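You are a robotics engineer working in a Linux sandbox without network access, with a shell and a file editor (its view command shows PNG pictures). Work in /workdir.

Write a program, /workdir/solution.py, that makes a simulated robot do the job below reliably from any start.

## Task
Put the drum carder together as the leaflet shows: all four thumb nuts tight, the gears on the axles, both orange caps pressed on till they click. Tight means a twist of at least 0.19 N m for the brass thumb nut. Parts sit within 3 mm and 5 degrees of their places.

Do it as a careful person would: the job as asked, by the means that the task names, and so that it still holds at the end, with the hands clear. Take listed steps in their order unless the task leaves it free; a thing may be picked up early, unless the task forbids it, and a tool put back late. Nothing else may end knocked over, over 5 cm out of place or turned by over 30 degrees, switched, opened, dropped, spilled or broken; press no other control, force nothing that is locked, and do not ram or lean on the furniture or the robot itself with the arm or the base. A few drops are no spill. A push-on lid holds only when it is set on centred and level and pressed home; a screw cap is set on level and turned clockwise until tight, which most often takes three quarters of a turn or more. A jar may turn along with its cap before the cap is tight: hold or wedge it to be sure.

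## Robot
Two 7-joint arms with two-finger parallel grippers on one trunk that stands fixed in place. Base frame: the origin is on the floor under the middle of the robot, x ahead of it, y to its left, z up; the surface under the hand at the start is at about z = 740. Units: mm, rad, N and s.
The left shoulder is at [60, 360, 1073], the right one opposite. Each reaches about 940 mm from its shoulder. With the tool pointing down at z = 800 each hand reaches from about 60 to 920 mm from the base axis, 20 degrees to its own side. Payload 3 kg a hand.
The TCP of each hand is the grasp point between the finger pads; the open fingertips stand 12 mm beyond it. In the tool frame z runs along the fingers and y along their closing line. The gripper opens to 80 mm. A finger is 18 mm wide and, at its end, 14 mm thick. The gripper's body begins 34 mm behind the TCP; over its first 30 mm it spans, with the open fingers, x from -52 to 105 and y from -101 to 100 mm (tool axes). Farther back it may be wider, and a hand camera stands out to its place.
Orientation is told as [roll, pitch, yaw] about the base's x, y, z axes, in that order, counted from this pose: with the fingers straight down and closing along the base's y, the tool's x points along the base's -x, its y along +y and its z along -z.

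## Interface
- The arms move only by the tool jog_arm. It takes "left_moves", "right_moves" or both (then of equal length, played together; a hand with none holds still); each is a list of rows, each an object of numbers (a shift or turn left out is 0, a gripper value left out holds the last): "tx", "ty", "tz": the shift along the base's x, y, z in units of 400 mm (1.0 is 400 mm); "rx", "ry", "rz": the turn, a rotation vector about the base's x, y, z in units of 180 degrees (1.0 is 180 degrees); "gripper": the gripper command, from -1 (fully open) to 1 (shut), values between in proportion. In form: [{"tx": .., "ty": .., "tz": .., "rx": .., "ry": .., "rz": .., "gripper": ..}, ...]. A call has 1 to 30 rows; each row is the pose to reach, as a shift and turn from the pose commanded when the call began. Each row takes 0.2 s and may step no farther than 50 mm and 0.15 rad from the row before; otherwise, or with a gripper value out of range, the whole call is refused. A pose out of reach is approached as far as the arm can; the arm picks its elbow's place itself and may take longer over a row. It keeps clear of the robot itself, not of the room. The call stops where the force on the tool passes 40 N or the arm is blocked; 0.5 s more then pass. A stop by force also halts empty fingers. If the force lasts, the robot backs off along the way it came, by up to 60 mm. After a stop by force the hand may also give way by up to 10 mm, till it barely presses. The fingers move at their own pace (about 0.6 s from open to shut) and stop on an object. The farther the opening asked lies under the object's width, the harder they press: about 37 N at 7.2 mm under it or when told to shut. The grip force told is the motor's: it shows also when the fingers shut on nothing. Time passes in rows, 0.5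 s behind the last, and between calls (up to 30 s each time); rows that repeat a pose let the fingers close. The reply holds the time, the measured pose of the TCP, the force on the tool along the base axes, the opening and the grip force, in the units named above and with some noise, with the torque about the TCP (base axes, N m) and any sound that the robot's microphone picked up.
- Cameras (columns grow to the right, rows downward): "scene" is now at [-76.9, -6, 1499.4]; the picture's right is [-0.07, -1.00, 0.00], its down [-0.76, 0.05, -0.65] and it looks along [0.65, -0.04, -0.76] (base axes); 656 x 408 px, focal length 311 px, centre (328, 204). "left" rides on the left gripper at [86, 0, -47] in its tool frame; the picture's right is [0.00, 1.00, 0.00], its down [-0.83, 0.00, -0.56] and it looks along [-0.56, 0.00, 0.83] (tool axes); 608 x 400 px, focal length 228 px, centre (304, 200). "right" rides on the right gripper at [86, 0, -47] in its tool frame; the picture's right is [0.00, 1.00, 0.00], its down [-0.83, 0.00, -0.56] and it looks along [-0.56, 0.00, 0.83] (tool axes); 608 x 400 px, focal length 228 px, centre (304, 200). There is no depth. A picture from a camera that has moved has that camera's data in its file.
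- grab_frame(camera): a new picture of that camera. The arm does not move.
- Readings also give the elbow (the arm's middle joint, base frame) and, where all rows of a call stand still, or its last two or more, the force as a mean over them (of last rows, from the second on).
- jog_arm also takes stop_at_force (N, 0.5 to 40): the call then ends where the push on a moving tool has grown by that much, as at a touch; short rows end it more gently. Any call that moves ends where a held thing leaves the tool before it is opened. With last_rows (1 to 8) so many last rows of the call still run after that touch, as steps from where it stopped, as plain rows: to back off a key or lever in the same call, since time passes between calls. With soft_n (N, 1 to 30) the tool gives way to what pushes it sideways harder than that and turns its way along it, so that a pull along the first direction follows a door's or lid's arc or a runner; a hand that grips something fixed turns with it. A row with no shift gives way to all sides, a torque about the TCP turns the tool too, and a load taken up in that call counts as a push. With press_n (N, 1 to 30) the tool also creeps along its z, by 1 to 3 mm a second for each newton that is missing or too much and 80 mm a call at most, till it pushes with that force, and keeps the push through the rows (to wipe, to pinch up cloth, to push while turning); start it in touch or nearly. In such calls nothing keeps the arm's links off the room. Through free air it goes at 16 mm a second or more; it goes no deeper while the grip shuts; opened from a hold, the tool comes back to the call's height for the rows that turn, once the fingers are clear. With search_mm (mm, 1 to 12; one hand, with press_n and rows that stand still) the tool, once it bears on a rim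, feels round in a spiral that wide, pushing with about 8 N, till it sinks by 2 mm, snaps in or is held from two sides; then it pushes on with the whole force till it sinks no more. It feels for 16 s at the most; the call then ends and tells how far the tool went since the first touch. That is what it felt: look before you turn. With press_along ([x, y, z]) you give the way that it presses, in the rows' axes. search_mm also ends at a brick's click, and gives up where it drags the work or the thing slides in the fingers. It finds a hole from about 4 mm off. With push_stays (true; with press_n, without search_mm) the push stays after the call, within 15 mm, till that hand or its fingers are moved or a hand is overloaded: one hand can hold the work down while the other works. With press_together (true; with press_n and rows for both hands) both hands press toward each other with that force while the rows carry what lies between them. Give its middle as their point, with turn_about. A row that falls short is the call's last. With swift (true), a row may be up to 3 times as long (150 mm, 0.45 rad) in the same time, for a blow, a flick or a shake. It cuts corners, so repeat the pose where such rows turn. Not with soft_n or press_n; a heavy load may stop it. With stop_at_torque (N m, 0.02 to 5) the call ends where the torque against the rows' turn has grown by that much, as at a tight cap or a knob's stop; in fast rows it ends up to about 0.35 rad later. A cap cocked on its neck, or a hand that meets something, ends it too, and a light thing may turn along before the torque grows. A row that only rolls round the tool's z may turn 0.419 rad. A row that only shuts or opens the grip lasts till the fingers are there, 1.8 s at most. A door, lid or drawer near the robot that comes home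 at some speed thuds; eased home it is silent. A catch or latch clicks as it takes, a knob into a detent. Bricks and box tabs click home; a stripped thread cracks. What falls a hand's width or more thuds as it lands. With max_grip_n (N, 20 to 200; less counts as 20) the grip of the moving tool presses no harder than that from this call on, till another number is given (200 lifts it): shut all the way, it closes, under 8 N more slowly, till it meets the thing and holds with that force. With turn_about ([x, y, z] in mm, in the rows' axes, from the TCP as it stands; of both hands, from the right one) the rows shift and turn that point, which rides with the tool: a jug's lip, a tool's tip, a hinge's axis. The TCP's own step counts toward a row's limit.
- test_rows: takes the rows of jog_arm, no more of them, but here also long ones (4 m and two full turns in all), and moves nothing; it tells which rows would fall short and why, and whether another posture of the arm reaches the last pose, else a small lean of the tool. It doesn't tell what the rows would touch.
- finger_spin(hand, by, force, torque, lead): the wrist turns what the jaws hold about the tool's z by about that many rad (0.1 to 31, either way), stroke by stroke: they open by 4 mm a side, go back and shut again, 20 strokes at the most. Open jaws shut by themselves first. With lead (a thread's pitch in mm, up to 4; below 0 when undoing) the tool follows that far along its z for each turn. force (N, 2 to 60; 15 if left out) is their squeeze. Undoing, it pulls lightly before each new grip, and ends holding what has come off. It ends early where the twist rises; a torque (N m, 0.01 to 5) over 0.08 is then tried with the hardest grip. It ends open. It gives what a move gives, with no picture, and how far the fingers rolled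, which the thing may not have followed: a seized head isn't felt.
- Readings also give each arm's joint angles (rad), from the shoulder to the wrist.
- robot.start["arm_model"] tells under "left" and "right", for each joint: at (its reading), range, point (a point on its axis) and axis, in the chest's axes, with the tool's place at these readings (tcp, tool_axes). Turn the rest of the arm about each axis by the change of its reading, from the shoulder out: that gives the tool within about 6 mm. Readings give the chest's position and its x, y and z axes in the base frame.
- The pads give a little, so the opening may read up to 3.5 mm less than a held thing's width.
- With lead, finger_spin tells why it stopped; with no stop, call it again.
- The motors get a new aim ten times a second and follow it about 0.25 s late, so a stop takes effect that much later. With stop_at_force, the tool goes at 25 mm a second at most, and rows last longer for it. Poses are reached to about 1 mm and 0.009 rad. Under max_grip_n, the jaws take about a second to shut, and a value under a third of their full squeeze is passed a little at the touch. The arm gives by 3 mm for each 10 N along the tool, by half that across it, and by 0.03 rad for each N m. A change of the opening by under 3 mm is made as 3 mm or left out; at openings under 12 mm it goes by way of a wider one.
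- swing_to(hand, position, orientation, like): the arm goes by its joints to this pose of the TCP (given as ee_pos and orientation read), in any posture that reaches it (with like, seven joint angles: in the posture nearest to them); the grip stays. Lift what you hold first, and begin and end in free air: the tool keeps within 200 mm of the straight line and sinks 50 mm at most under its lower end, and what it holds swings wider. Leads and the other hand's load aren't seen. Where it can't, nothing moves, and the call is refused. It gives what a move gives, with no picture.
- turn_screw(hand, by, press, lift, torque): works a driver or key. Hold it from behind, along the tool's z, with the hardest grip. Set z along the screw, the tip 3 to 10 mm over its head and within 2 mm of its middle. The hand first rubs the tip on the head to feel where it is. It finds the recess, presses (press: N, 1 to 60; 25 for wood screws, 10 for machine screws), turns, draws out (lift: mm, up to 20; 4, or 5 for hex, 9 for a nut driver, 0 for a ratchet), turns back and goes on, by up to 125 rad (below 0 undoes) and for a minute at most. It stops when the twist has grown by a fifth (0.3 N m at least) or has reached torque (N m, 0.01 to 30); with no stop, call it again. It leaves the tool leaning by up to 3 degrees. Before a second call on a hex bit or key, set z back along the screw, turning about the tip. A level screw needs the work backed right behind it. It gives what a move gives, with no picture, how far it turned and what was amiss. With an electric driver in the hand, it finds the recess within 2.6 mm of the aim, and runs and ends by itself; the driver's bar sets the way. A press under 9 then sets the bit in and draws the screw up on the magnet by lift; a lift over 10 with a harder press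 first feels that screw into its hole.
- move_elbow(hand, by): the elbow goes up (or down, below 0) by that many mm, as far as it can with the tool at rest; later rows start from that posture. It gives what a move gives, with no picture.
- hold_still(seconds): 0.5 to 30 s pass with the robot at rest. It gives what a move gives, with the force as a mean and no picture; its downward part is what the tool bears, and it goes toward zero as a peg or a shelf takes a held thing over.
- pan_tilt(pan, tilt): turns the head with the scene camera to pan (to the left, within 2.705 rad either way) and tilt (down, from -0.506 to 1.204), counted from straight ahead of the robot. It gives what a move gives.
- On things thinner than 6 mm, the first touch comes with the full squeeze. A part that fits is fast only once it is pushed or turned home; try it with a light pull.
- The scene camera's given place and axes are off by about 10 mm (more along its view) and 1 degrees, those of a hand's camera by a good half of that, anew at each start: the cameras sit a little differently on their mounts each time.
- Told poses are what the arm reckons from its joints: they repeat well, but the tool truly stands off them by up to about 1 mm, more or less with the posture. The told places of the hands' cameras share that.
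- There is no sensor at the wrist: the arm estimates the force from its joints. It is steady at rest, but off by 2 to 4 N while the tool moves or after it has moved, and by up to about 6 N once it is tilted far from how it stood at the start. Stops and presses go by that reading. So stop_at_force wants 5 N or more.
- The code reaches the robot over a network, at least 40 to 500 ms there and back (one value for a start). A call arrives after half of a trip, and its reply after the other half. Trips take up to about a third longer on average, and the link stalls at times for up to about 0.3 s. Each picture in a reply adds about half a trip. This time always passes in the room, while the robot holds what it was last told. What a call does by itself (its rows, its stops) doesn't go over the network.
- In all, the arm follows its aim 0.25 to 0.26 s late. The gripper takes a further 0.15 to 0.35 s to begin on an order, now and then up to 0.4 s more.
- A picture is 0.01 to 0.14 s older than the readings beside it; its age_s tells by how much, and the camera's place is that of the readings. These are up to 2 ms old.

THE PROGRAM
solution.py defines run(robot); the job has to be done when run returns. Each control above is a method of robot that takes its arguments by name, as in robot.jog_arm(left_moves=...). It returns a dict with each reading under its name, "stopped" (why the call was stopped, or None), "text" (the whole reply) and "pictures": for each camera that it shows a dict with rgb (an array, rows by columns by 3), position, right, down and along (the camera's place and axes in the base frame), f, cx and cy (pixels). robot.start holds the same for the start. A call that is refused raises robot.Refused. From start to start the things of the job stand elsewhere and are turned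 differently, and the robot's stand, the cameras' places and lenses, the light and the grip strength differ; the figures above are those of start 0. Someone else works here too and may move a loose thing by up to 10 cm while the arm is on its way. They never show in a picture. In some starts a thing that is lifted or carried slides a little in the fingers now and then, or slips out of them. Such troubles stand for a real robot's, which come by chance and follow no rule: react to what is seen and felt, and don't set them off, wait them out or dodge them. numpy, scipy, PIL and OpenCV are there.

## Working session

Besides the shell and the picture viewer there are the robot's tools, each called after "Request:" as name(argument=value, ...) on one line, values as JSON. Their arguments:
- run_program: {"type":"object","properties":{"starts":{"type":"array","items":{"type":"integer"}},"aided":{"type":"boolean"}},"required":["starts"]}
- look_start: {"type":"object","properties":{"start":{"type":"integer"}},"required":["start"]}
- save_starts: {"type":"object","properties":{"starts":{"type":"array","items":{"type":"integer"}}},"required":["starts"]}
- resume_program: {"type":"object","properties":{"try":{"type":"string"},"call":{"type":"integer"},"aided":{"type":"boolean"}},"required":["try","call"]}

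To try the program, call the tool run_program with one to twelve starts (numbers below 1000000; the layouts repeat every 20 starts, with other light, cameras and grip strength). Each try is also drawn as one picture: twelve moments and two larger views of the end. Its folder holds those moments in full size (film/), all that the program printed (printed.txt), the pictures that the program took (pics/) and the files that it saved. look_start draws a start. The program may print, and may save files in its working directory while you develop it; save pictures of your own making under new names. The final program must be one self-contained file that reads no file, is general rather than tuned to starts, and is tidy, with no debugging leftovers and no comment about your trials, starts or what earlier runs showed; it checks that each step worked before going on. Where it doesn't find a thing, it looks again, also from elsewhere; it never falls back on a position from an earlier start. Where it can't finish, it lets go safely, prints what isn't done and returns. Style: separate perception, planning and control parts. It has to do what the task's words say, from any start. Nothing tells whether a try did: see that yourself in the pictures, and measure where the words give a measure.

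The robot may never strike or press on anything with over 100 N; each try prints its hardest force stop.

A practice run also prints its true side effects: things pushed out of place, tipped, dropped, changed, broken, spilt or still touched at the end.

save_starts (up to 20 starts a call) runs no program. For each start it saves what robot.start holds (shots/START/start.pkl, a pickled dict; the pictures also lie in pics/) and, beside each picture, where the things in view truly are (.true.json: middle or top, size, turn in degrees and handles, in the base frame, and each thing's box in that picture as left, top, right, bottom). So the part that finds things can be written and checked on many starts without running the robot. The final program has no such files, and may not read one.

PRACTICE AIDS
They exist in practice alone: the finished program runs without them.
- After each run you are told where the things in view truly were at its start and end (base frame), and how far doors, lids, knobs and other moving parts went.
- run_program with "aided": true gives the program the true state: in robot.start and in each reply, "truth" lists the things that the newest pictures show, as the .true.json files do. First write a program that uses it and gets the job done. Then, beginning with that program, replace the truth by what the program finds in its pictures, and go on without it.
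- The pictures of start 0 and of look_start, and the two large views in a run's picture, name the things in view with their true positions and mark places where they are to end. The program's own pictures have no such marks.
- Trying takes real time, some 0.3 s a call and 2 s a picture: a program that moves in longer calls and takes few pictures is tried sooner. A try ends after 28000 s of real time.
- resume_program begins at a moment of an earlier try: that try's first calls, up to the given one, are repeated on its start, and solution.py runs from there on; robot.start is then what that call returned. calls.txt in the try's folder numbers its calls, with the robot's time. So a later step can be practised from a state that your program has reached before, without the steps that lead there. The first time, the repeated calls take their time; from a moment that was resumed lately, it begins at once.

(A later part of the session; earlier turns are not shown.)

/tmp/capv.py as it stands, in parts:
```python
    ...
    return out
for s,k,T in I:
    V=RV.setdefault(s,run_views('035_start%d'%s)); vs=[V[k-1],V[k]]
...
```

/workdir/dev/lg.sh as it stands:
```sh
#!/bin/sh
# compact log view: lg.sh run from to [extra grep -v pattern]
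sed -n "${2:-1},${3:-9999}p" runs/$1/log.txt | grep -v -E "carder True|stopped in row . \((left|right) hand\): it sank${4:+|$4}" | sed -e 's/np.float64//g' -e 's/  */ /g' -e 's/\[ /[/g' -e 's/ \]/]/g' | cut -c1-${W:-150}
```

```bash
cd /workdir; n=$(grep -n "40 N" runs/035_start404/log.txt | cut -d: -f1); W=140 sh dev/lg.sh 035_start404 $((n-22)) $((n+12)) "swing_to"; cat runs/035_start4*/log.txt | grep SETBACK | sed 's/.*SETBACK//' | sort | uniq -c | sort -rn
```

```text
 1543.0 #782 stopped: stopped in row 3 (left hand): the torque grew by the amount asked; the commanded pose is now the measured one
 1543.0 #782 twist stopped after 2 limit 0.22 w 24.1 z 106.5
 1547.3 #784 stopped: stopped in row 4 (left hand): the torque grew by the amount asked; the commanded pose is now the measured one
 1547.3 #784 twist stopped after 4 limit 0.35 w 24.1 z 106.4
 1551.8 #786 stopped: stopped in row 4 (left hand): the torque grew by the amount asked; the commanded pose is now the measured one
 1551.8 #786 twist stopped after 5 limit 0.22 w 24.1 z 106.4
 1560.1 #794 trace 2 r0.92 [76.2 -34.3 93.1 1.3 -1.5 -0.] v 211
 1560.1 #794 MOUNTED thumb nut (76.0, -34.0, 93)
 1560.1 #794 == thumb nut
 1560.1 #794 PLAN thumb nut left pick [-111 -280 15] y89 l[-10 0] o41 | put [-252 -191 14] y-170 l[10 -54] short 2.0 bs None SPARE 
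 1574.5 #800 follow [-1.3 0.8 -0. 7.2 11.1 3.3] r0.85 v 213
 1574.5 #800 !! SETBACK in take : the thumb nut is not where it was
 1574.5 #800 == thumb nut
 1574.5 #800 PLAN thumb nut left pick [-113 -282 15] y114 l[-8 -15] o41 | put [-240 -187 15] y30 l[-22 39] short 2.0 bs None SPARE 
 1586.9 #804 follow [0.5 -0.9 -0.2 -4.9 -6.4 -2.4] r0.92 v 215
 1586.9 #804 !! SETBACK in take : the thumb nut is not where it was
 1586.9 #804 == thumb nut
 1586.9 #804 PLAN thumb nut left pick [-111 -281 14] y91 l[-10 0] o41 | put [-251 -193 15] y-150 l[25 -43] short 2.0 bs None SPARE 
 1599.8 #808 follow [0.5 0.1 -0.4 -0.3 0.5 -0.4] r0.86 v 217
 1603.7 #810 follow [-0. 0. -0. 0.1 0.5 -0.] r0.87 v 218
 1609.7 #811 stopped: stopped in row 11 (left hand): the force on the tool passed its limit at 40 N (the readings are from after the stop); 
 1612.6 #813 grip 24.5 err [-0.6 -0.6 1.5 0.2 0.2 0.3]
 1629.0 #825 lined up [0.3 0.1 11.6 0. 0.1 -0.2] F [-2. -2.1 2.6]
 1630.8 #826 letting go [0.4 0.1 2.7 0. 0.1 -0.2] F [-2.2 -2. 3.8]
 1639.1 #834 follow [-0.3 -0.8 1.1 0.1 0. -0.] r0.87 v 225
 1639.1 #834 == thumb nut
 1639.1 #834 PLAN thumb nut left pick [-245 -189 16] y-60 l[-9 -5] o41 | put [75 33 108] y60 l[9 -5] short 0.0 bs None seat 
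 1654.1 #840 follow [0.3 -0.2 -0.2 -0. -0. -0.] r0.92 v 227
 1658.0 #842 follow [0.1 0. 0. 0. 0. 0.] r0.91 v 228
 1665.6 #844 grip 24.5 err [-0.1 0. -0. 0.1 0.1 -0.]
     28  in travel : the left hand has no safe way
     20  in take : the axle cap is not where it was
     18  in travel : the right hand has no safe way
      9  in act : swing_to was refused: it found no way there; nothing moved
      6  in snap_on : the cap did not click
      3  in take : the thumb nut is not where it was
      2  in take : the crank gear is not where it was
      2  in take : the bearing rail is not where it was
      2  in size_up : the carder is not made out
      1  in take : the feed chute is not where it was
      1  in screw_down : the fingers missed the nut
      1  in screw_down : the carder was moved
      1  in put_on : the thumb nut has gone beside its seat
      1  in put_on : the side wall has gone beside its seat
      1  in put_on : the feed chute has gone beside its seat
      1  in move : the bearing rail slipped out of the fingers
      1  in check_grip : the fingers missed the feed chute
      1  in carry_out : the axle cap can't be put down
```

```bash
cd /workdir; cat >> /tmp/capv.py <<'E'
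E
sed -e 's/^for s,k,T in I:/for s,k,T in I:\n    V=RV.setdefault(s,run_views("035_start%d"%s)); e=ends(T,[V[k-1],V[k]])\n    if any(a==-1 and c<0.56 for a,b,c in e): print(s,k,e)\nraise SystemExit\nfor s,k,T in I:/' /tmp/capv.py > /tmp/capv2.py; OMP_NUM_THREADS=1 python3 /tmp/capv2.py; sed -n '1,215p' dev/src/g_planner.py
```

```text
404 288 [(-1, 0.77, 0.5), (-1, 0.79, 0.5)]
404 290 [(-1, 0.81, 0.53), (-1, 0.78, 0.54)]
404 291 [(-1, 0.78, 0.54)]
406 262 [(-1, 0.6, 0.55), (-1, 0.61, 0.54)]
407 245 [(-1, 0.54, 0.13), (-1, 0.55, 0.16)]
410 252 [(-1, 0.54, 0.53), (-1, 0.59, 0.55)]
410 254 [(-1, 0.68, 0.52), (-1, 0.61, 0.53)]
410 255 [(-1, 0.75, 0.51)]
416 291 [(-1, 0.74, 0.53), (-1, 0.74, 0.53)]
416 293 [(-1, 0.74, 0.54), (-1, 0.71, 0.52)]
416 294 [(-1, 0.71, 0.52), (-1, 0.86, 0.5)]


# =====================================================================================
# Planning: which hand takes which part, how it holds it, and which way it goes
# =====================================================================================

MIRROR = {"left": 1, "right": -1}
PARKED = {side: downward((360, 395 * sign, 1120)) for side, sign in MIRROR.items()}
STEEPEST_LEAN = 62.0
LET_GO_GAP = 4.0
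LEAST_ROOM = 0.9
ANOTHER_RELAY = 7.0             # the cost of a place from which a part can't go straight to its seat
PUSHING_ROOM = 32.0             # how much nearer the wrists must be free to come when a cap is pushed on
BACKSTOP_OPENING, BACKSTOP_Y, BACKSTOP_PLACES = 56.0, 50.7, (-12, 0, 12)
SPIN_HEIGHT, SPIN_OPENING, SPIN_SWING = 13.0, 38.0, 69.0
SPARE_SPOTS = list(itertools.product(range(-245, 250, 35), range(-250, -90, 30)))
ELBOW_ROOM = Shape([Rod(2, 108, (45, 150))], grain=100.0)
NUT_BERTH = Shape([Rod(2, 15, (-7, 9.5))], grain=4.0)
FRAME_BUILT = Shape.joined([(kind.shape, np.array(seat)) for kind in STEPS[:STEPS.index(NUT) + 1] for seat in kind.seats])


def other(side):
    return "right" if side == "left" else "left"


def backed(T, distance):
    """The tool drawn back along its own axis."""
    return T @ shift(z=-distance)


def raised(T, height):
    return moved(T, EZ * height)


class Obstacles:
    """What a hand and its load have to keep clear of."""
    FAR = 30.0

    def __init__(self, scene, *without, racks=True, foreseen=False, wanted=None):
        """With foreseen, the carder counts as built up to its nuts. Loose nuts tip at a touch: all but a wanted one get a berth."""
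        *slabs, the_racks = scene.fixtures()
        things = scene.things(*without) + [the_racks] * racks + [(FRAME_BUILT, scene.carder)] * foreseen
        things += [(NUT_BERTH, nut.pose) for nut in scene.loose(NUT) if nut.pose is not None and nut not in (*without, wanted)]
        self.cloud = np.vstack([apply(T, shape.points) for shape, T in things])
        self.slabs = [(shape, inverse(T)) for shape, T in slabs]

    def room_from_things(self, shape, T):
        local = apply(inverse(T), self.cloud)
        near = local[((local > shape.low - self.FAR) & (local < shape.high + self.FAR)).all(1)]
        return min(self.FAR, shape.distance(near).min()) if len(near) else self.FAR

    def room(self, shape, T):
        """A light touch on the board or the table does no harm, so these count 2 mm farther off."""
        *grounds, leaflet = (slab.distance(apply(back @ T, shape.points)).min() for slab, back in self.slabs)
        return min(self.room_from_things(shape, T), leaflet, min(grounds) + 2 * (min(grounds) > LEAST_ROOM))

    def room_for_hand(self, poses, width, load=None, enough=-np.inf):
        """The least room along the poses. The palm, being far from the TCP, counts a little thicker."""
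        least = self.FAR
        for T in poses:
            least = min(least, self.room(finger_shape(round(width)), T), self.room(PALM, T) - 2.5,
                        self.room(load[0], T @ load[1]) if load else least)
            if least < enough:
                break
        return least


def above_ground(tools, holds, ground):
    """Whether the fingertips and the palm stay off the ground. tools has a row for each of the holds."""
    up, height = tools[..., 2, :3], tools[..., 2, 3]
    half_span = np.array([hold.width for hold in holds])[:, None] / 2 + 18
    clear = height + 12 * up[..., 2] - 9 * np.abs(up[..., 0]) - half_span * np.abs(up[..., 1]) > ground + LEAST_ROOM
    for box in PALM.solids[:5]:
        clear &= height + up @ box.centre - np.abs(up) @ box.half > TABLE_Z + 2
    return clear


def wrists(tools):
    return backed(np.asarray(tools), 210)[..., :3, 3]


def hands_apart(A, B, spare=0):
    """Whether the wrists behind two tools keep the distance that the robot asks for, with some to spare."""
    return np.linalg.norm(wrists(A) - wrists(B), axis=-1) > 221 + spare


def route(reach, start, end, obstacles, width, load, other_tool):
    """Legs from start to end (up, across and down), as low as is safe, or None."""
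    near = gap(start, end)[0] < 110 and gap(start, end)[1] < 25
    lowest, last_room = min(start[2, 3], end[2, 3]), np.clip(obstacles.room_for_hand([end], width, load) - 1, -1.5, 1)
    for height, detour in sorted(itertools.product(range(0, 330, 30), (0, 90, 180)), key=sum):
        a, b = (T if T[2, 3] >= lowest + height else reach.drawn_in(raised(T, lowest + height - T[2, 3])) for T in (start, end))
        across = reach.sweep(a, b)
        if detour:
            bulge = np.sin(np.pi * np.arange(1, len(across) + 1) / len(across))
            across = [moved(T, detour * k * unit((reach.shoulder - T[:3, 3]) * [1, 0, 0])) for T, k in zip(across, bulge)]
        across = [reach.drawn_in(T) for T in across[:-1]] + [b]
        margin = 7 if near else 16
        if (np.isfinite(reach.strain(across[:-1] + [end])).all() and hands_apart(across, other_tool).all()
                and obstacles.room_for_hand([a] + paced(a, across, 20, 0.1), width, load, margin) >= margin
                and obstacles.room_for_hand(paced(b, [end], 15), width, load, last_room) >= last_room):
            return [[a], across, [end]]
    return None


def outlooks(reach, T, obstacles, width, load=None, heights=(35, 75, 120)):
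    """Up to three poses about T, with the same orientation, that are safe to look from."""
    toward_camera, aside = (unit(T[:3, k] * [1, 1, 0]) for k in (0, 1))
    found = []
    for offsets in ([45 * aside, 30 * aside - 35 * toward_camera], [-45 * aside, -30 * aside - 35 * toward_camera],
                    [35 * toward_camera, -40 * toward_camera]):
        for height, offset in itertools.product(heights, offsets):
            place = reach.drawn_in(moved(T, offset + height * EZ))
            if np.isfinite(reach.strain(place)) and obstacles.room_for_hand([place], width, load) >= 12:
                found.append(place)
                break
    return found


def viewpoints(reach, point, obstacles):
    """Poses from which a hand's camera sees the table about a point from several sides."""
    found = []
    for turned in (-110, -55, 0, 55, 110):
        yaw = heading(point - reach.shoulder) + turned
        for height in (170, 220, 270):
            place = reach.drawn_in(downward(np.r_[point[:2], TABLE_Z + height] - 60 * turn(EZ, yaw)[:3, 0], yaw))
            if np.isfinite(reach.strain(place)) and obstacles.room_for_hand([place], 80) >= 25:
                found.append(place)
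                break
    return found


@dataclass(eq=False)
class Hold:
    """The tool's pose in a part's frame."""
    tool: np.ndarray
    width: float
    cost: float = 0.0


@functools.lru_cache(None)
def holds_of(kind, awkward=False):
    """The ways to hold a kind of part. The awkward ones use its odd pinches and the corners of the pads as well."""
    pinches = [*kind.pinches] + [(*pinch[:3], pinch[3] + 1) for pinch in kind.odd_pinches if awkward]
    contacts = [(0, 3), (0, 8.5)] + ([(-5.5, 8.5), (5.5, 8.5)] if awkward else [(0, 6)])
    holds = []
    for point, closing, width, drawback in pinches:
        square = unit(np.cross(closing, EY if abs(closing[1]) < 0.5 else EX))
        for degrees, (across, depth), y in itertools.product(range(0, 360, 10 if awkward else 5), contacts, (closing, -closing)):
            z = apply(turn(closing, degrees), square)
            if closing is kind.axis and angle(z, -np.array(point)) > 1:
                continue
            tool = pose(point, np.column_stack([np.cross(y, z), y, z])) @ shift(-across, 0, -depth)
            points = apply(inverse(tool), kind.shape.points)
            if PALM.distance(points).min() > 2 and finger_shape(round(width + 1)).distance(points).min() > 0:
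                holds.append(Hold(tool, width, drawback + (depth - 3 + 2 * abs(across)) / 15))
    return holds


@dataclass(eq=False)
class Goal:
    """Where a part is to be put: a seat in the carder, or a spot on the board."""
    frame: np.ndarray           # the carder's or the board's pose
    place: np.ndarray           # the part's pose in that frame
    entry: float                # how far from there it first meets anything
    way: tuple = UP
    seat: tuple = None
    early: float = 0.0
    backed_up: bool = False     # whether the other hand has to stand behind the carder
    cost: float = 0.0

    @property
    def outward(self):
        return self.frame[:3, :3] @ self.way

    def pose(self, out=0.0):
        """The part's pose in the base frame while it is still so far out."""
        return moved(self.frame @ self.place, out * self.outward)


@dataclass(eq=False)
class Pick:
    part: Part
    pose: np.ndarray
    opening: float


@dataclass(eq=False)
class Put:
    goal: Goal
    short: float                # how far before the goal the fingers have to let go
    backstop: float = None      # where along the carder the other hand stands behind it


@dataclass(eq=False)
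class Plan:
    side: str
    hold: Hold
    pick: Pick
    put: Put


def hold_for_pushing(hold, part, spun, goal):
    """A hold on a part that is half on. A tilted part jams unless it is pushed at the end that lags."""
    tool, place = inverse(part.pose) @ spun @ hold.tool, goal.place[:3, :3]
    lag = (place - squared(goal.place)[:3, :3]) @ tool[:3, 3] @ goal.way
    return Hold(tool, hold.width, hold.cost - lag)


def hemmed_in(T, around):
    """Whether a hand from above finds no room at a nut."""
    return not any(around.room_for_hand([downward(T[:3, 3] + 15 * EZ, yaw)], 42) > 5 for yaw in range(0, 360, 15))


def backstop_pose(carder, x, distance=0.0):
```

```bash
cd /workdir; cat dev/src/f_reach.py | sed -n '8,112p'; sed -n '/^def run_views/,$p' dev/tools.py; for s in 400 403 404 407 410 416 417; do grep -B2 -A1 "no safe way" runs/035_start$s/log.txt | grep -E "safe way|grip|placing|PLAN|follow" | sed -e 's/  */ /g' | cut -c1-110 | sed "s/^/$s/"; done | head -50
```

```text
def downward(position, yaw=0.0, pitch=0.0):
    """A tool pose with the fingers down. A pitch above zero raises the camera's side."""
    return pose(position) @ turn(EZ, yaw) @ turn(EY, pitch) @ pose(rotation=TOOL_DOWN)


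def lean_and_yaw(T):
    """A tool's orientation as a turn about the upright and a lean (rotation vector) after it."""
    upright = aligned(T, EZ, -EZ)
    return twist_between(upright, T)[3:], heading(-upright[:3, 0])


def paced(start, poses, step, radians=0.14):
    """The way from start through the poses, cut into equal rows of at most step mm and so many radians."""
    poses = [start] + list(poses)
    twists = [twist_between(a, b) for a, b in zip(poses, poses[1:])]
    lengths = [max(np.linalg.norm(t[:3]) / step, np.linalg.norm(t[3:]) / radians, 1e-6) for t in twists]
    marks = np.r_[0, np.cumsum(lengths)]
    rows = []
    for mark in np.linspace(0, marks[-1], int(np.ceil(marks[-1])) + 1)[1:]:
        k = min(np.searchsorted(marks, mark) - 1, len(twists) - 1)
        rows.append(twisted(poses[k], twists[k] * (mark - marks[k]) / lengths[k]))
    return rows


class Reach:
    """An arm's posture for a tool pose, reckoned from its links with the elbow up."""
    SLACK = 32.0

    def __init__(self, model, chest):
        points, axes = apply(chest, model["point"]), np.array(model["axis"]) @ chest[:3, :3].T
        tool = chest @ pose(model["tcp"], nearest_rotation(np.array(model["tool_axes"]).T))
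        self.hinges, self.angles, self.tool = list(zip(points, axes)), np.array(model["at"]), tool
        self.shoulder, elbow, wrist = points[0], points[3], points[4]
        self.upper, self.fore = np.linalg.norm(elbow - self.shoulder), np.linalg.norm(wrist - elbow)
        x, y, z = apply(inverse(tool), wrist)
        self.aside, self.behind = np.hypot(x, y), -z
        self.crook = np.radians(min(angle(axes[4], wrist - elbow), angle(-axes[4], wrist - elbow)))
        self.sense = np.sign(axes[6] @ tool[:3, 2])
        self.roll_zero = model["at"][6] + self.sense * np.arctan2(y, x)
        self.roll_range = np.array(model["range"][6])
        self.longest = self.upper + self.fore - self.SLACK

    def posture(self, poses):
        """The span from shoulder to wrist, the wrist's bend, the last joint's angle and the forearm's twist."""
        poses = np.asarray(poses)
        axis = poses[..., :3, 2]
        heel = poses[..., :3, 3] - self.behind * axis
        forearm, outward = unit(heel - self.shoulder), unit((heel - self.shoulder) * [1, 1, 0])
        for _ in range(4):
            pointer = forearm + 0.3 * outward
            inward = -unit(pointer - axis * (pointer * axis).sum(-1, keepdims=True))
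            line = heel + self.aside * inward - self.shoulder
            span, along = np.linalg.norm(line, axis=-1), unit(line)
            above = unit(EZ - along * along[..., 2:])
            slope = self.crook + np.arccos(np.clip(
                (span ** 2 + self.fore ** 2 - self.upper ** 2) / (2 * span * self.fore), -1, 1))
            forearm = along * np.cos(slope)[..., None] - above * np.sin(slope)[..., None]
        roll = self.roll_zero - self.sense * np.arctan2(
            (inward * poses[..., :3, 1]).sum(-1), (inward * poses[..., :3, 0]).sum(-1))
        middle = self.roll_range.mean()
        bend = np.arctan2(-(forearm * inward).sum(-1), (forearm * axis).sum(-1))
        twist = np.arccos(np.clip((np.cross(axis, inward) * np.cross(EZ, outward)).sum(-1), -1, 1))
        return span, bend, middle + np.radians(wrap(np.degrees(roll - middle))), twist

    def joints(self, T):
        """The joint angles for a tool pose, with the upper arm not twisted."""
        def miss(free):
            arm = np.eye(4)
            for (point, axis), change in zip(self.hinges, np.degrees(np.insert(free, 2, 0) - self.angles)):
                arm = arm @ pose(point) @ turn(axis, change) @ pose(-point)
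            return twist_between(arm @ self.tool, T) * [1, 1, 1, 200, 200, 200]

        bearing = np.sign(self.hinges[0][1][2]) * np.radians(heading(T[:3, 3] - self.shoulder))
        return np.insert(least_squares(miss, [bearing, 0.4, 1.8, 0, *self.posture(T)[1:3]]).x, 2, 0)

    def strain(self, poses):
        """Zero for easy poses, growing toward the arm's limits, and infinite beyond them."""
        span, bend, roll, twist = self.posture(poses)
        spare = np.ptp(self.roll_range) / 2 - np.abs(roll - self.roll_range.mean())
        room = np.stack([(self.longest - span) / 50, (span - 250) / 60, (bend + 0.25) / 0.75,
                         (2.6 - bend) / 0.6, (spare - 0.15) / 0.5, (2.1 - twist) / 0.8], -1)
        return np.where(room.min(-1) < 0, np.inf, np.clip(1 - room, 0, 1) ** 2 @ [1, 1, 4, 1, 1, 4])

    def drawn_in(self, T):
        """The pose, moved level toward the shoulder as far as the arm needs."""
        inward = unit((self.shoulder - T[:3, 3]) * [1, 1, 0])
        for _ in range(40):
            if self.posture(T)[0] < self.longest - 3:
                break
            T = moved(T, 4 * inward)
        return T

    def sweep(self, start, end):
        """Poses along the straight way, turning in the sense that the last joint allows."""
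        (lean0, yaw0), (lean1, yaw1) = lean_and_yaw(start), lean_and_yaw(end)
        bearings = [heading(T[:3, 3] - self.shoulder) for T in (start, end)]
        rolled = np.degrees(self.posture(end)[2] - self.posture(start)[2])
        expected = wrap(bearings[1] - bearings[0]) - self.sense * rolled
        turned = expected + wrap(yaw1 - yaw0 - expected)
        count = int(max(1, gap(start, end)[0] / 30, abs(turned) / 12, np.linalg.norm(lean1 - lean0) / 0.2) + 0.99)
        return [twisted(downward(start[:3, 3] + t * (end[:3, 3] - start[:3, 3]), yaw0 + t * turned),
                        np.r_[0, 0, 0, lean0 + t * (lean1 - lean0)])
                for t in np.arange(1, count + 1) / count]
def run_views(run):
    """Views of a pipeline run, with .scene() to rebuild the believed scene."""
    run='/workdir/runs/'+run; V=[]; f=open(run+'/views.pkl','rb')
    while True:
        try: d=pickle.load(f)
        except EOFError: break
        V.append(d)
    PICS=sorted([p for p in glob.glob(run+'/pics/*.png') if not os.path.basename(p).startswith('000')],key=lambda p:int(os.path.basename(p).split('_')[0]))
    PICS=PICS[len(PICS)-len(V):]
    class Lazy:
        data=V
        def __len__(s): return len(V)
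        @functools.lru_cache(None)
        def view(s,k):
            d=V[k]; p=PICS[k][:-4]
            j=json.load(open(p+'.json')); j['rgb']=cv2.imread(p+'.png')[:,:,::-1].copy()
            c=Camera(); c.error=next((e['err'] for e in V[k:] if e['side']==d['side'] and np.abs(e['err']).sum()>0),d['err'])
            v=View(j,c,d['width']); v.name=f"{k}{d['side'][0]}"
            if d['load']: v.carried=[(KINDS[d['load'][0]].shape, v.tool@d['load'][1])]
            return v
        def __getitem__(s,k): return [s.view(i) for i in range(len(V))[k]] if isinstance(k,slice) else s.view(k)
        def scene(s,k):
            d=V[k]['scene']; sc=Scene(); sc.board,sc.base.pose=d['board'],d['base']
            for p,(T,seat,last) in zip(sc.parts,d['parts']):
                p.pose,p.last_seen=T,last
                if seat: sc.mount(p,seat)
            return sc
    return Lazy()
KINDS={k.name:k for k in STEPS+[BASE]}
def plain(v,sc=1):
    im=(255*(v.rgb/255.)**0.8).astype(np.uint8)[::-1,::-1].copy(); im=cv2.resize(im,None,fx=sc,fy=sc,interpolation=cv2.INTER_CUBIC); cv2.putText(im,str(v.name),(3,12),0,.45,(255,255,0),1); return im
400 451.3 #244 follow [-0.1 0.1 -0. -0.1 -0.2 -0. ] r0.86 v 77
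400 456.8 #246 grip 40.2 err [ 0.1 -0.2 0.4 -0. 0.1 -0.1]
400 460.1 #249 !! SETBACK in travel : the right hand has no safe way
400 460.1 #249 placing ('[-51 0 60] y-90 l[-5 0]', np.float64(0.0), (-51.0, 0, 56.5))
403 291.5 #194 follow [ 0. 0.2 0.2 -0.1 -0.3 0.1] r0.73 v 63
403 296.3 #196 grip 40.3 err [-0.4 0.2 0. 0. 0.1 -0. ]
403 299.0 #199 !! SETBACK in travel : the left hand has no safe way
403 299.0 #199 placing ('[-51 -1 59] y90 l[5 0]', np.float64(0.0), (-51.0, 0, 56.5))
403 1604.6 #879 follow [ 0. 0.1 0. -0. -0. -0.4] r0.86 v 217
403 1610.2 #881 grip 16.2 err [ 0.1 0.2 0.3 -0.1 0.2 -0.1]
403 1612.8 #884 !! SETBACK in travel : the left hand has no safe way
403 1612.8 #884 placing ('[-55 -92 64] y94 l[ 16 -29]', np.float64(0.0), (-51.0, -85.5, 56.5))
403 1712.8 #953 follow [ 0. -0.1 0. 0.1 0.4 0.2] r0.84 v 241
403 1718.4 #955 grip 16.2 err [-0. 0.2 0. -0.1 -0.2 -0.1]
403 1721.1 #958 !! SETBACK in travel : the left hand has no safe way
403 1721.1 #958 placing ('[ 23 -92 63] y85 l[16 39]', np.float64(0.0), (18.0, -85.5, 56.5))
404 371.9 #216 follow [ 0.3 -0.1 0.1 0.1 0.3 -0.1] r0.80 v 68
404 377.4 #218 grip 40.2 err [-0. -0.6 0.1 -0. -0. -0.1]
404 380.7 #221 !! SETBACK in travel : the right hand has no safe way
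404 380.7 #221 placing ('[-51 0 60] y-90 l[-5 0]', np.float64(0.0), (-51.0, 0, 56.5))
404 1999.7 #1005 follow [-0. -0.1 0. -0. -0. -0.9] r0.85 v 264
404 2005.7 #1007 grip 16.1 err [0.1 0.3 0.4 0. 0. 0. ]
404 2009.0 #1010 !! SETBACK in travel : the left hand has no safe way
404 2009.0 #1010 placing ('[-55 -91 61] y94 l[ 11 -40]', np.float64(0.0), (-51.0, -85.5, 56.5))
404 2066.6 #1048 follow [ 0. -0. 0. -0. -0. -0.3] r0.85 v 276
404 2073.3 #1050 grip 16.1 err [-0.3 -0.4 -0.3 -0.2 -0. -0.1]
404 2076.5 #1053 !! SETBACK in travel : the left hand has no safe way
404 2076.5 #1053 placing ('[ 22 -93 63] y85 l[21 29]', np.float64(0.0), (18.0, -85.5, 56.5))
407 223.3 #143 follow [-1.1 0.3 -0.1 -0.5 -1.5 -0.3] r0.82 v 48
407 228.9 #145 grip 40.3 err [-0.3 -0.9 0.1 0. -0.1 0.1]
407 231.6 #148 !! SETBACK in travel : the right hand has no safe way
407 231.6 #148 placing ('[-51 1 60] y-90 l[-5 0]', np.float64(0.0), (-51.0, 0, 56.5))
407 1767.8 #966 follow [-0.1 0. 0.3 -0.6 -2. 0.1] r0.86 v 248
407 1773.2 #968 grip 16.1 err [ 0.1 -0.3 -0. 0. -0.1 -0. ]
407 1775.9 #971 !! SETBACK in travel : the left hand has no safe way
407 1775.9 #971 placing ('[ 19 -94 64] y-92 l[30 7]', np.float64(0.0), (18.0, -85.5, 56.5))
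410 320.1 #173 follow [ 0.3 -0.2 -0.3 -0.1 -0.2 0. ] r0.84 v 58
410 326.6 #175 grip 40.0 err [-0.3 1. -0.2 -0.2 -0.2 -0.1]
410 330.3 #178 !! SETBACK in travel : the right hand has no safe way
410 330.3 #178 placing ('[-51 0 59] y90 l[-5 10]', np.float64(0.0), (-51.0, 0, 56.5))
410 2106.2 #976 follow [ 0. -0.1 -0. -0. -0. 0.1] r0.86 v 237
410 2112.8 #978 grip 16.3 err [ 0.2 0.4 0.1 -0.1 -0.3 -0.1]
410 2116.6 #981 !! SETBACK in travel : the left hand has no safe way
410 2116.6 #981 placing ('[ 22 -92 64] y85 l[21 29]', np.float64(0.0), (18.0, -85.5, 56.5))
416 247.9 #133 !! SETBACK in travel : the right hand has no safe way
416 1991.2 #1074 follow [ 0. 0. 0. -0. -0. -0.5] r0.90 v 271
416 1996.6 #1076 grip 16.2 err [ 0. 0.4 -0.1 0.1 -0.1 -0. ]
416 1999.3 #1079 !! SETBACK in travel : the left hand has no safe way
416 1999.3 #1079 placing ('[-56 -91 63] y94 l[ 11 -40]', np.float64(0.0), (-51.0, -85.5, 56.5))
417 98.3 #43 follow [ 0.1 -0. -0. -0. -0. 0. ] r0.91 v 18
```

```bash
cd /workdir; sed -n '215,451p' dev/src/g_planner.py
```

```text
def backstop_pose(carder, x, distance=0.0):
    return carder @ downward((x, BACKSTOP_Y + distance, 76), -90)


def crowding(room):
    return 1.5 * (max(0.0, 4.5 - room) / 3.5) ** 2 if room >= LEAST_ROOM else np.inf


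def cheapest(own, tables, examiners, allowance=0.25, patience=2500):
    """The row, with a column out of each table, at which the costs add up to the least.

    The tables hold lower bounds. Examining a cell tells its further cost and a result, and is done
    only for cells that promise to gain more than the allowance. Returns the row and the results."""
    tables, results = [table + allowance for table in tables], [{} for _ in tables]
    totals = own + sum(table.min(1) for table in tables)
    for spent in range(2 * patience):
        row = totals.argmin()
        if not np.isfinite(totals[row]):
            break
        cells = [(row, table[row].argmin()) for table in tables]
        unknown = [k for k, cell in enumerate(cells) if cell not in results[k]]
        if not unknown:
            return row, [known[cell] for known, cell in zip(results, cells)]
        k = unknown[0]
        extra, results[k][cells[k]] = examiners[k](*cells[k])
        tables[k][cells[k]] += extra - allowance - 20 * spent / patience
        totals[row] = own[row] + sum(table[row].min() for table in tables)
    return None, None


class Planner:
    def __init__(self, scene, reaches):
        self.scene, self.reaches, self.failures = scene, reaches, []

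    def seat_goals(self, kind):
        """The free seats for a kind of part, each way round that it fits."""
        return [Goal(self.scene.carder, T, kind.entry - kind.thread, kind.way, seat, kind.early, kind is CAP,
                     min(2.0, (gap(np.eye(4), kind.nearest(way_round, np.eye(4)))[1] / 60) ** 2))
                for seat in self.scene.free_seats(kind) for way_round in [np.eye(4), *kind.turns]
                for T in kind.spun(pose(np.array(seat) + kind.thread * np.array(kind.way)) @ way_round)]

    def free_spots(self, kind, stance, spots, around, most):
        """Poses on the board, well apart, in which a part can stand in a stance. Earlier spots go first."""
        board, chosen = self.scene.board, []
        for T in (shift(*spot) @ stance for spot in spots):
            if (len(chosen) < most and all(gap(T, P)[0] > 65 for P in chosen)
                    and around.room_from_things(kind.shape, board @ T) > 18 and self.scene.on_even_ground(kind.shape, board @ T)
                    and not (kind is NUT and hemmed_in(board @ T, around))):
                chosen.append(T)
        return chosen

    def spare_goals(self, part):
        """Places where a part can be set down, to be taken anew: its racks, and free spots on the board."""
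        kind, board = part.kind, self.scene.board
        parts, around = Obstacles(self.scene, part, racks=False), Obstacles(self.scene, part, foreseen=kind is NUT)
        holds, seats = holds_of(kind)[::5], self.seat_goals(kind)
        puts = {side: self.put_efforts(side, holds, seats).min(1) for side in self.reaches}

        def cramp(spot):
            return 1 - np.clip(around.room_from_things(ELBOW_ROOM, board @ shift(*spot)) / 60, -1, 0.5)

        def remoteness(spot):
            return min(np.linalg.norm((board @ shift(*spot))[:3, 3] - reach.shoulder) for reach in self.reaches.values()) / 200

        def onward_cost(T):
            sources = [(part, P) for P in kind.spun(board @ T)[::6]]
            return min(ANOTHER_RELAY, *((self.pick_efforts(side, holds, sources).min(1) + puts[side]).min() for side in self.reaches))

        spots = sorted(SPARE_SPOTS, key=lambda spot: cramp(spot) + remoteness(spot))
        places = [(onward_cost(T), T) for T in kind.racks if parts.room_from_things(kind.shape, board @ T) > 5]
        for side in kind.stances:
            yaws = [0] if kind.axis is not None and abs(kind.axis @ side) > 0.99 else range(0, 360, 45)
            detour = ANOTHER_RELAY + angle(side, DOWN) / 30
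            places += [(cramp(T[:2, 3]) + (onward_cost(T) if side is DOWN else detour), T) for yaw in yaws
                       for T in self.free_spots(kind, turn(EZ, yaw) @ kind.standing(side), spots, around, 24 // len(yaws))]
        return [Goal(board, T, 10, early=4, cost=cost) for cost, place in places for T in kind.spun(place)[::2]
                if part.pose is None or not kind.alike(board @ place, part.pose)]

    def effort(self, side, tools, offsets, allowed=True):
        """What it costs an arm to stand at each of the poses and to move off by the offsets."""
        lean, cant = np.degrees(np.arccos(np.clip([-tools[..., 2, 2], tools[..., 2, 1]], -1, 1)))
        cost = np.where(allowed & (lean < STEEPEST_LEAN), (lean / 45) ** 2 + np.abs(cant - 90) / 15, np.inf)
        from_parked = np.linalg.norm((wrists(tools) - wrists(PARKED[other(side)]))[..., :2], axis=-1)
        cost += np.clip((290 - from_parked) / 20, 0, 3)
        off, fair = tools.copy(), np.isfinite(cost)
        off[..., :3, 3] += offsets
        cost[fair] += sum(self.reaches[side].strain(T[fair]) for T in (tools, off)) / 2
        for failed_side, failed in self.failures:
            if failed_side == side:
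                cost += 1.0 * (np.abs((tools - failed) * [1, 1, 1, 0.02]).max((-1, -2)) < 0.4)
        return cost

    def pick_efforts(self, side, holds, sources):
        tools = np.array([T for _, T in sources]) @ np.array([hold.tool for hold in holds])[:, None]
        ground = np.array([self.scene.ground_under(part.kind.shape, T) for part, T in sources])
        return self.effort(side, tools, 60 * EZ, above_ground(tools, holds, ground))

    def backstops(self, side):
        """The places at which the other hand can stand behind the carder, with its poses there."""
        poses = {x: backstop_pose(self.scene.carder, x) for x in BACKSTOP_PLACES}
        return {x: T for x, T in poses.items() if np.isfinite(self.reaches[other(side)].strain([T, raised(T, 50)])).all()}

    def put_efforts(self, side, holds, goals):
        tools = np.array([goal.pose() for goal in goals]) @ np.array([hold.tool for hold in holds])[:, None]
        cost = self.effort(side, tools, np.array([goal.outward * (goal.entry + 10) for goal in goals]),
                           above_ground(tools, holds, self.scene.board[2, 3] - goals[0].early))
        if goals[0].backed_up:
            cost[~np.any([hands_apart(tools, T, PUSHING_ROOM) for T in self.backstops(side).values()] + [cost < 0], 0)] = np.inf
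            crossing = (self.reaches[side].shoulder - self.reaches[other(side)].shoulder) @ -goals[0].outward
            cost += np.clip(crossing / 50, 0, 5)
        return cost + [goal.cost for goal in goals]

    def examine_pick(self, part, part_pose, hold, lifted):
        tool, options = part_pose @ hold.tool, []
        for finger_gap, drawback in ((8, 0.0), (4.5, 0.5)):
            opening = min(80.0, hold.width + 2 * finger_gap)
            room = self.obstacles(wanted=part).room_for_hand([backed(tool, d) for d in (0, 10, 25, 50)], opening, enough=LEAST_ROOM)
            options.append((drawback + crowding(room), opening))
            if room > 4.5:
                break
        cost, opening = min(options)
        if lifted and np.isfinite(cost):
            cost += 0 if self.obstacles(part).room_for_hand([raised(tool, d) for d in (12, 30, 60)], hold.width) > LEAST_ROOM else np.inf
        return cost, Pick(part, part_pose, opening)

    def examine_put(self, side, part, goal, hold):
        around = self.obstacles(part, foreseen=part.kind is NUT and goal.seat is None)
        places = sorted(self.backstops(side).items(), key=lambda item: abs(item[0] - goal.place[0, 3])) if goal.backed_up else []
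        for short in np.arange(0, goal.early + 1, 2.0):
            tool = goal.pose(short) @ hold.tool
            backstop = next((x for x, T in places if hands_apart(tool, T, PUSHING_ROOM)), None)
            if backstop is not None or not goal.backed_up:
                room = around.room_for_hand([backed(tool, d) for d in (0, 10, 25, 50)], hold.width + 2 * LET_GO_GAP, enough=LEAST_ROOM)
                if room >= (LEAST_ROOM if short + 2 > goal.early else 2.0):
                    way_in = [goal.pose(d) @ hold.tool for d in np.linspace(short, goal.entry + 12, 6)]
                    way_down = [raised(way_in[-1], d) for d in (0, 15, 30, 50, 75)]
                    load = (part.kind.shape, inverse(hold.tool)) if goal.seat and goal.entry == part.kind.entry else None
                    room = min(room, around.room_for_hand(way_in, hold.width, enough=LEAST_ROOM),
                               around.room_for_hand(way_down, hold.width, load, enough=LEAST_ROOM))
                    return short / 15 + crowding(room), Put(goal, short, backstop)
        return np.inf, None

    def transfer(self, parts, goals, lifted=True, awkward=False, skews=(0,)):
        """The cheapest plan that takes one of the parts to one of the goals, or None.

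        skews are degrees about the vertical by which the fingers may come at a part askew."""
        if not parts or not goals:
            return None
        self.obstacles = functools.lru_cache(None)(functools.partial(Obstacles, self.scene))
        kind, holds = parts[0].kind, holds_of(parts[0].kind, awkward)
        sources = [(part, twisted(T, np.r_[0, 0, 0, np.radians(skew) * EZ])) for part in parts for skew in skews
                   for T in (kind.spun(part.pose) if lifted else [part.pose])]
        if not lifted:
            holds = [hold_for_pushing(hold, parts[0], T, goals[0]) for hold in holds for T in kind.spun(parts[0].pose)]
        rows, picks, puts = [], [], []
        for side, first in itertools.product(self.reaches, range(0, len(holds), 48)):
            batch = holds[first:first + 48]
            efforts = self.pick_efforts(side, batch, sources)
            fair = np.flatnonzero(np.isfinite(efforts.min(1)))
            if len(fair):
                rows += [(side, batch[k]) for k in fair]
                picks.append(efforts[fair])
                puts.append(self.put_efforts(side, [batch[k] for k in fair], goals))
        if not rows:
            return None
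        row, found = cheapest(np.array([hold.cost for _, hold in rows]), [np.vstack(picks), np.vstack(puts)],
                              [lambda row, k: self.examine_pick(*sources[k], rows[row][1], lifted),
                               lambda row, k: self.examine_put(rows[row][0], parts[0], goals[k], rows[row][1])])
        return found and Plan(*rows[row], *found)

    def homing(self, part, seat, out):
        """A plan that takes a part that is already half on and pushes it the rest of the way, or None."""
        kind = part.kind
        place = pose(np.array(seat) + kind.thread * np.array(kind.way), (inverse(self.scene.carder) @ part.pose)[:3, :3])
        goals = [Goal(self.scene.carder, place, out - kind.thread - 12, kind.way, seat, backed_up=kind is CAP)]
        return (self.transfer([part], goals, lifted=False, awkward=kind is RAIL)
                or self.transfer([part], goals, lifted=False, awkward=True))

    def leads_on(self, part, goal):
        """Whether a part could be taken from a spare goal straight to a seat."""
        now, part.pose = part.pose, goal.pose()
        plan = self.transfer([part], self.seat_goals(part.kind))
        part.pose = now
        return plan is not None

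    def relay(self, part):
        """A plan that sets a part down where it is easier to take, or None, and whether it leads on."""
        goals, awkward = self.spare_goals(part), False
        for _ in range(4):
            plan = None if awkward else self.transfer([part], goals)
            if plan is None or plan.put.goal.cost > ANOTHER_RELAY + 2.5:
                plan, awkward = self.transfer([part], goals, awkward=True) or plan, True
            if plan is None and part.kind is NUT and 20 < angle(part.pose[:3, 2], EZ) < 160:
                return self.transfer([part], goals, skews=(-45, -30, -15, 15, 30, 45)), False
            if plan is None or plan.put.goal.cost >= ANOTHER_RELAY:
                break
            if self.leads_on(part, plan.put.goal):
                return plan, True
            for goal in goals:
                if part.kind.alike(goal.place, plan.put.goal.place):
                    goal.cost = ANOTHER_RELAY + 1
        return plan, False

    def next_move(self, parts):
        """The best plan for one of the parts of a kind: to a seat if it can, else to a better place. Or None."""
        kind = parts[0].kind
        level = [part for part in parts if kind.racks or angle(part.pose[:3, 2], EZ) < 6]
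        plan, last_resort = self.transfer(level, self.seat_goals(kind)), None
        for part in parts:
            if plan is None:
                relay, leads_on = self.relay(part)
                plan, last_resort = relay if leads_on else None, last_resort or relay
        return plan or self.transfer(level, self.seat_goals(kind), awkward=True) or last_resort

    def placing(self, side, part, hold, goals):
        """The cheapest way to put a part that is already held on one of the goals, or None."""
        if not goals:
            return None
        self.obstacles = functools.lru_cache(None)(functools.partial(Obstacles, self.scene))
        _, found = cheapest(np.zeros(1), [self.put_efforts(side, [hold], goals)],
                            [lambda _, k: self.examine_put(side, part, goals[k], hold)])
        return found and found[0]

    def spinning(self, seat):
        """The hand and the pose with which to screw down the nut at a seat, or None."""
        around = Obstacles(self.scene, *[part for part in self.scene.loose(NUT) if self.scene.half_on(part)])
        options, swings = [], np.linspace(-1, 1, 7) * (SPIN_SWING + 6)
        for side, lean, yaw in itertools.product(self.reaches, range(4), range(0, 360, 15)):
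            upright = self.scene.carder @ downward(seat + SPIN_HEIGHT * EZ, yaw)
            toward_shoulder = unit(np.cross(EZ, self.reaches[side].shoulder - upright[:3, 3]))
            tool = twisted(upright, np.r_[0, 0, 0, np.radians(lean) * toward_shoulder])
            stroke = np.array([tool @ turn(EZ, more) for more in swings])
            cost = self.effort(side, stroke, 50 * EZ).mean() + 0.5 * lean
            if np.isfinite(cost) and np.abs(np.diff(self.reaches[side].posture(stroke)[2])).max() < 1:
                options.append((cost + crowding(around.room_for_hand(stroke, SPIN_OPENING - 5)), side, tool))
        cost, side, tool = min(options, key=lambda option: option[0], default=(np.inf, None, None))
        return (side, tool) if np.isfinite(cost) else None
```

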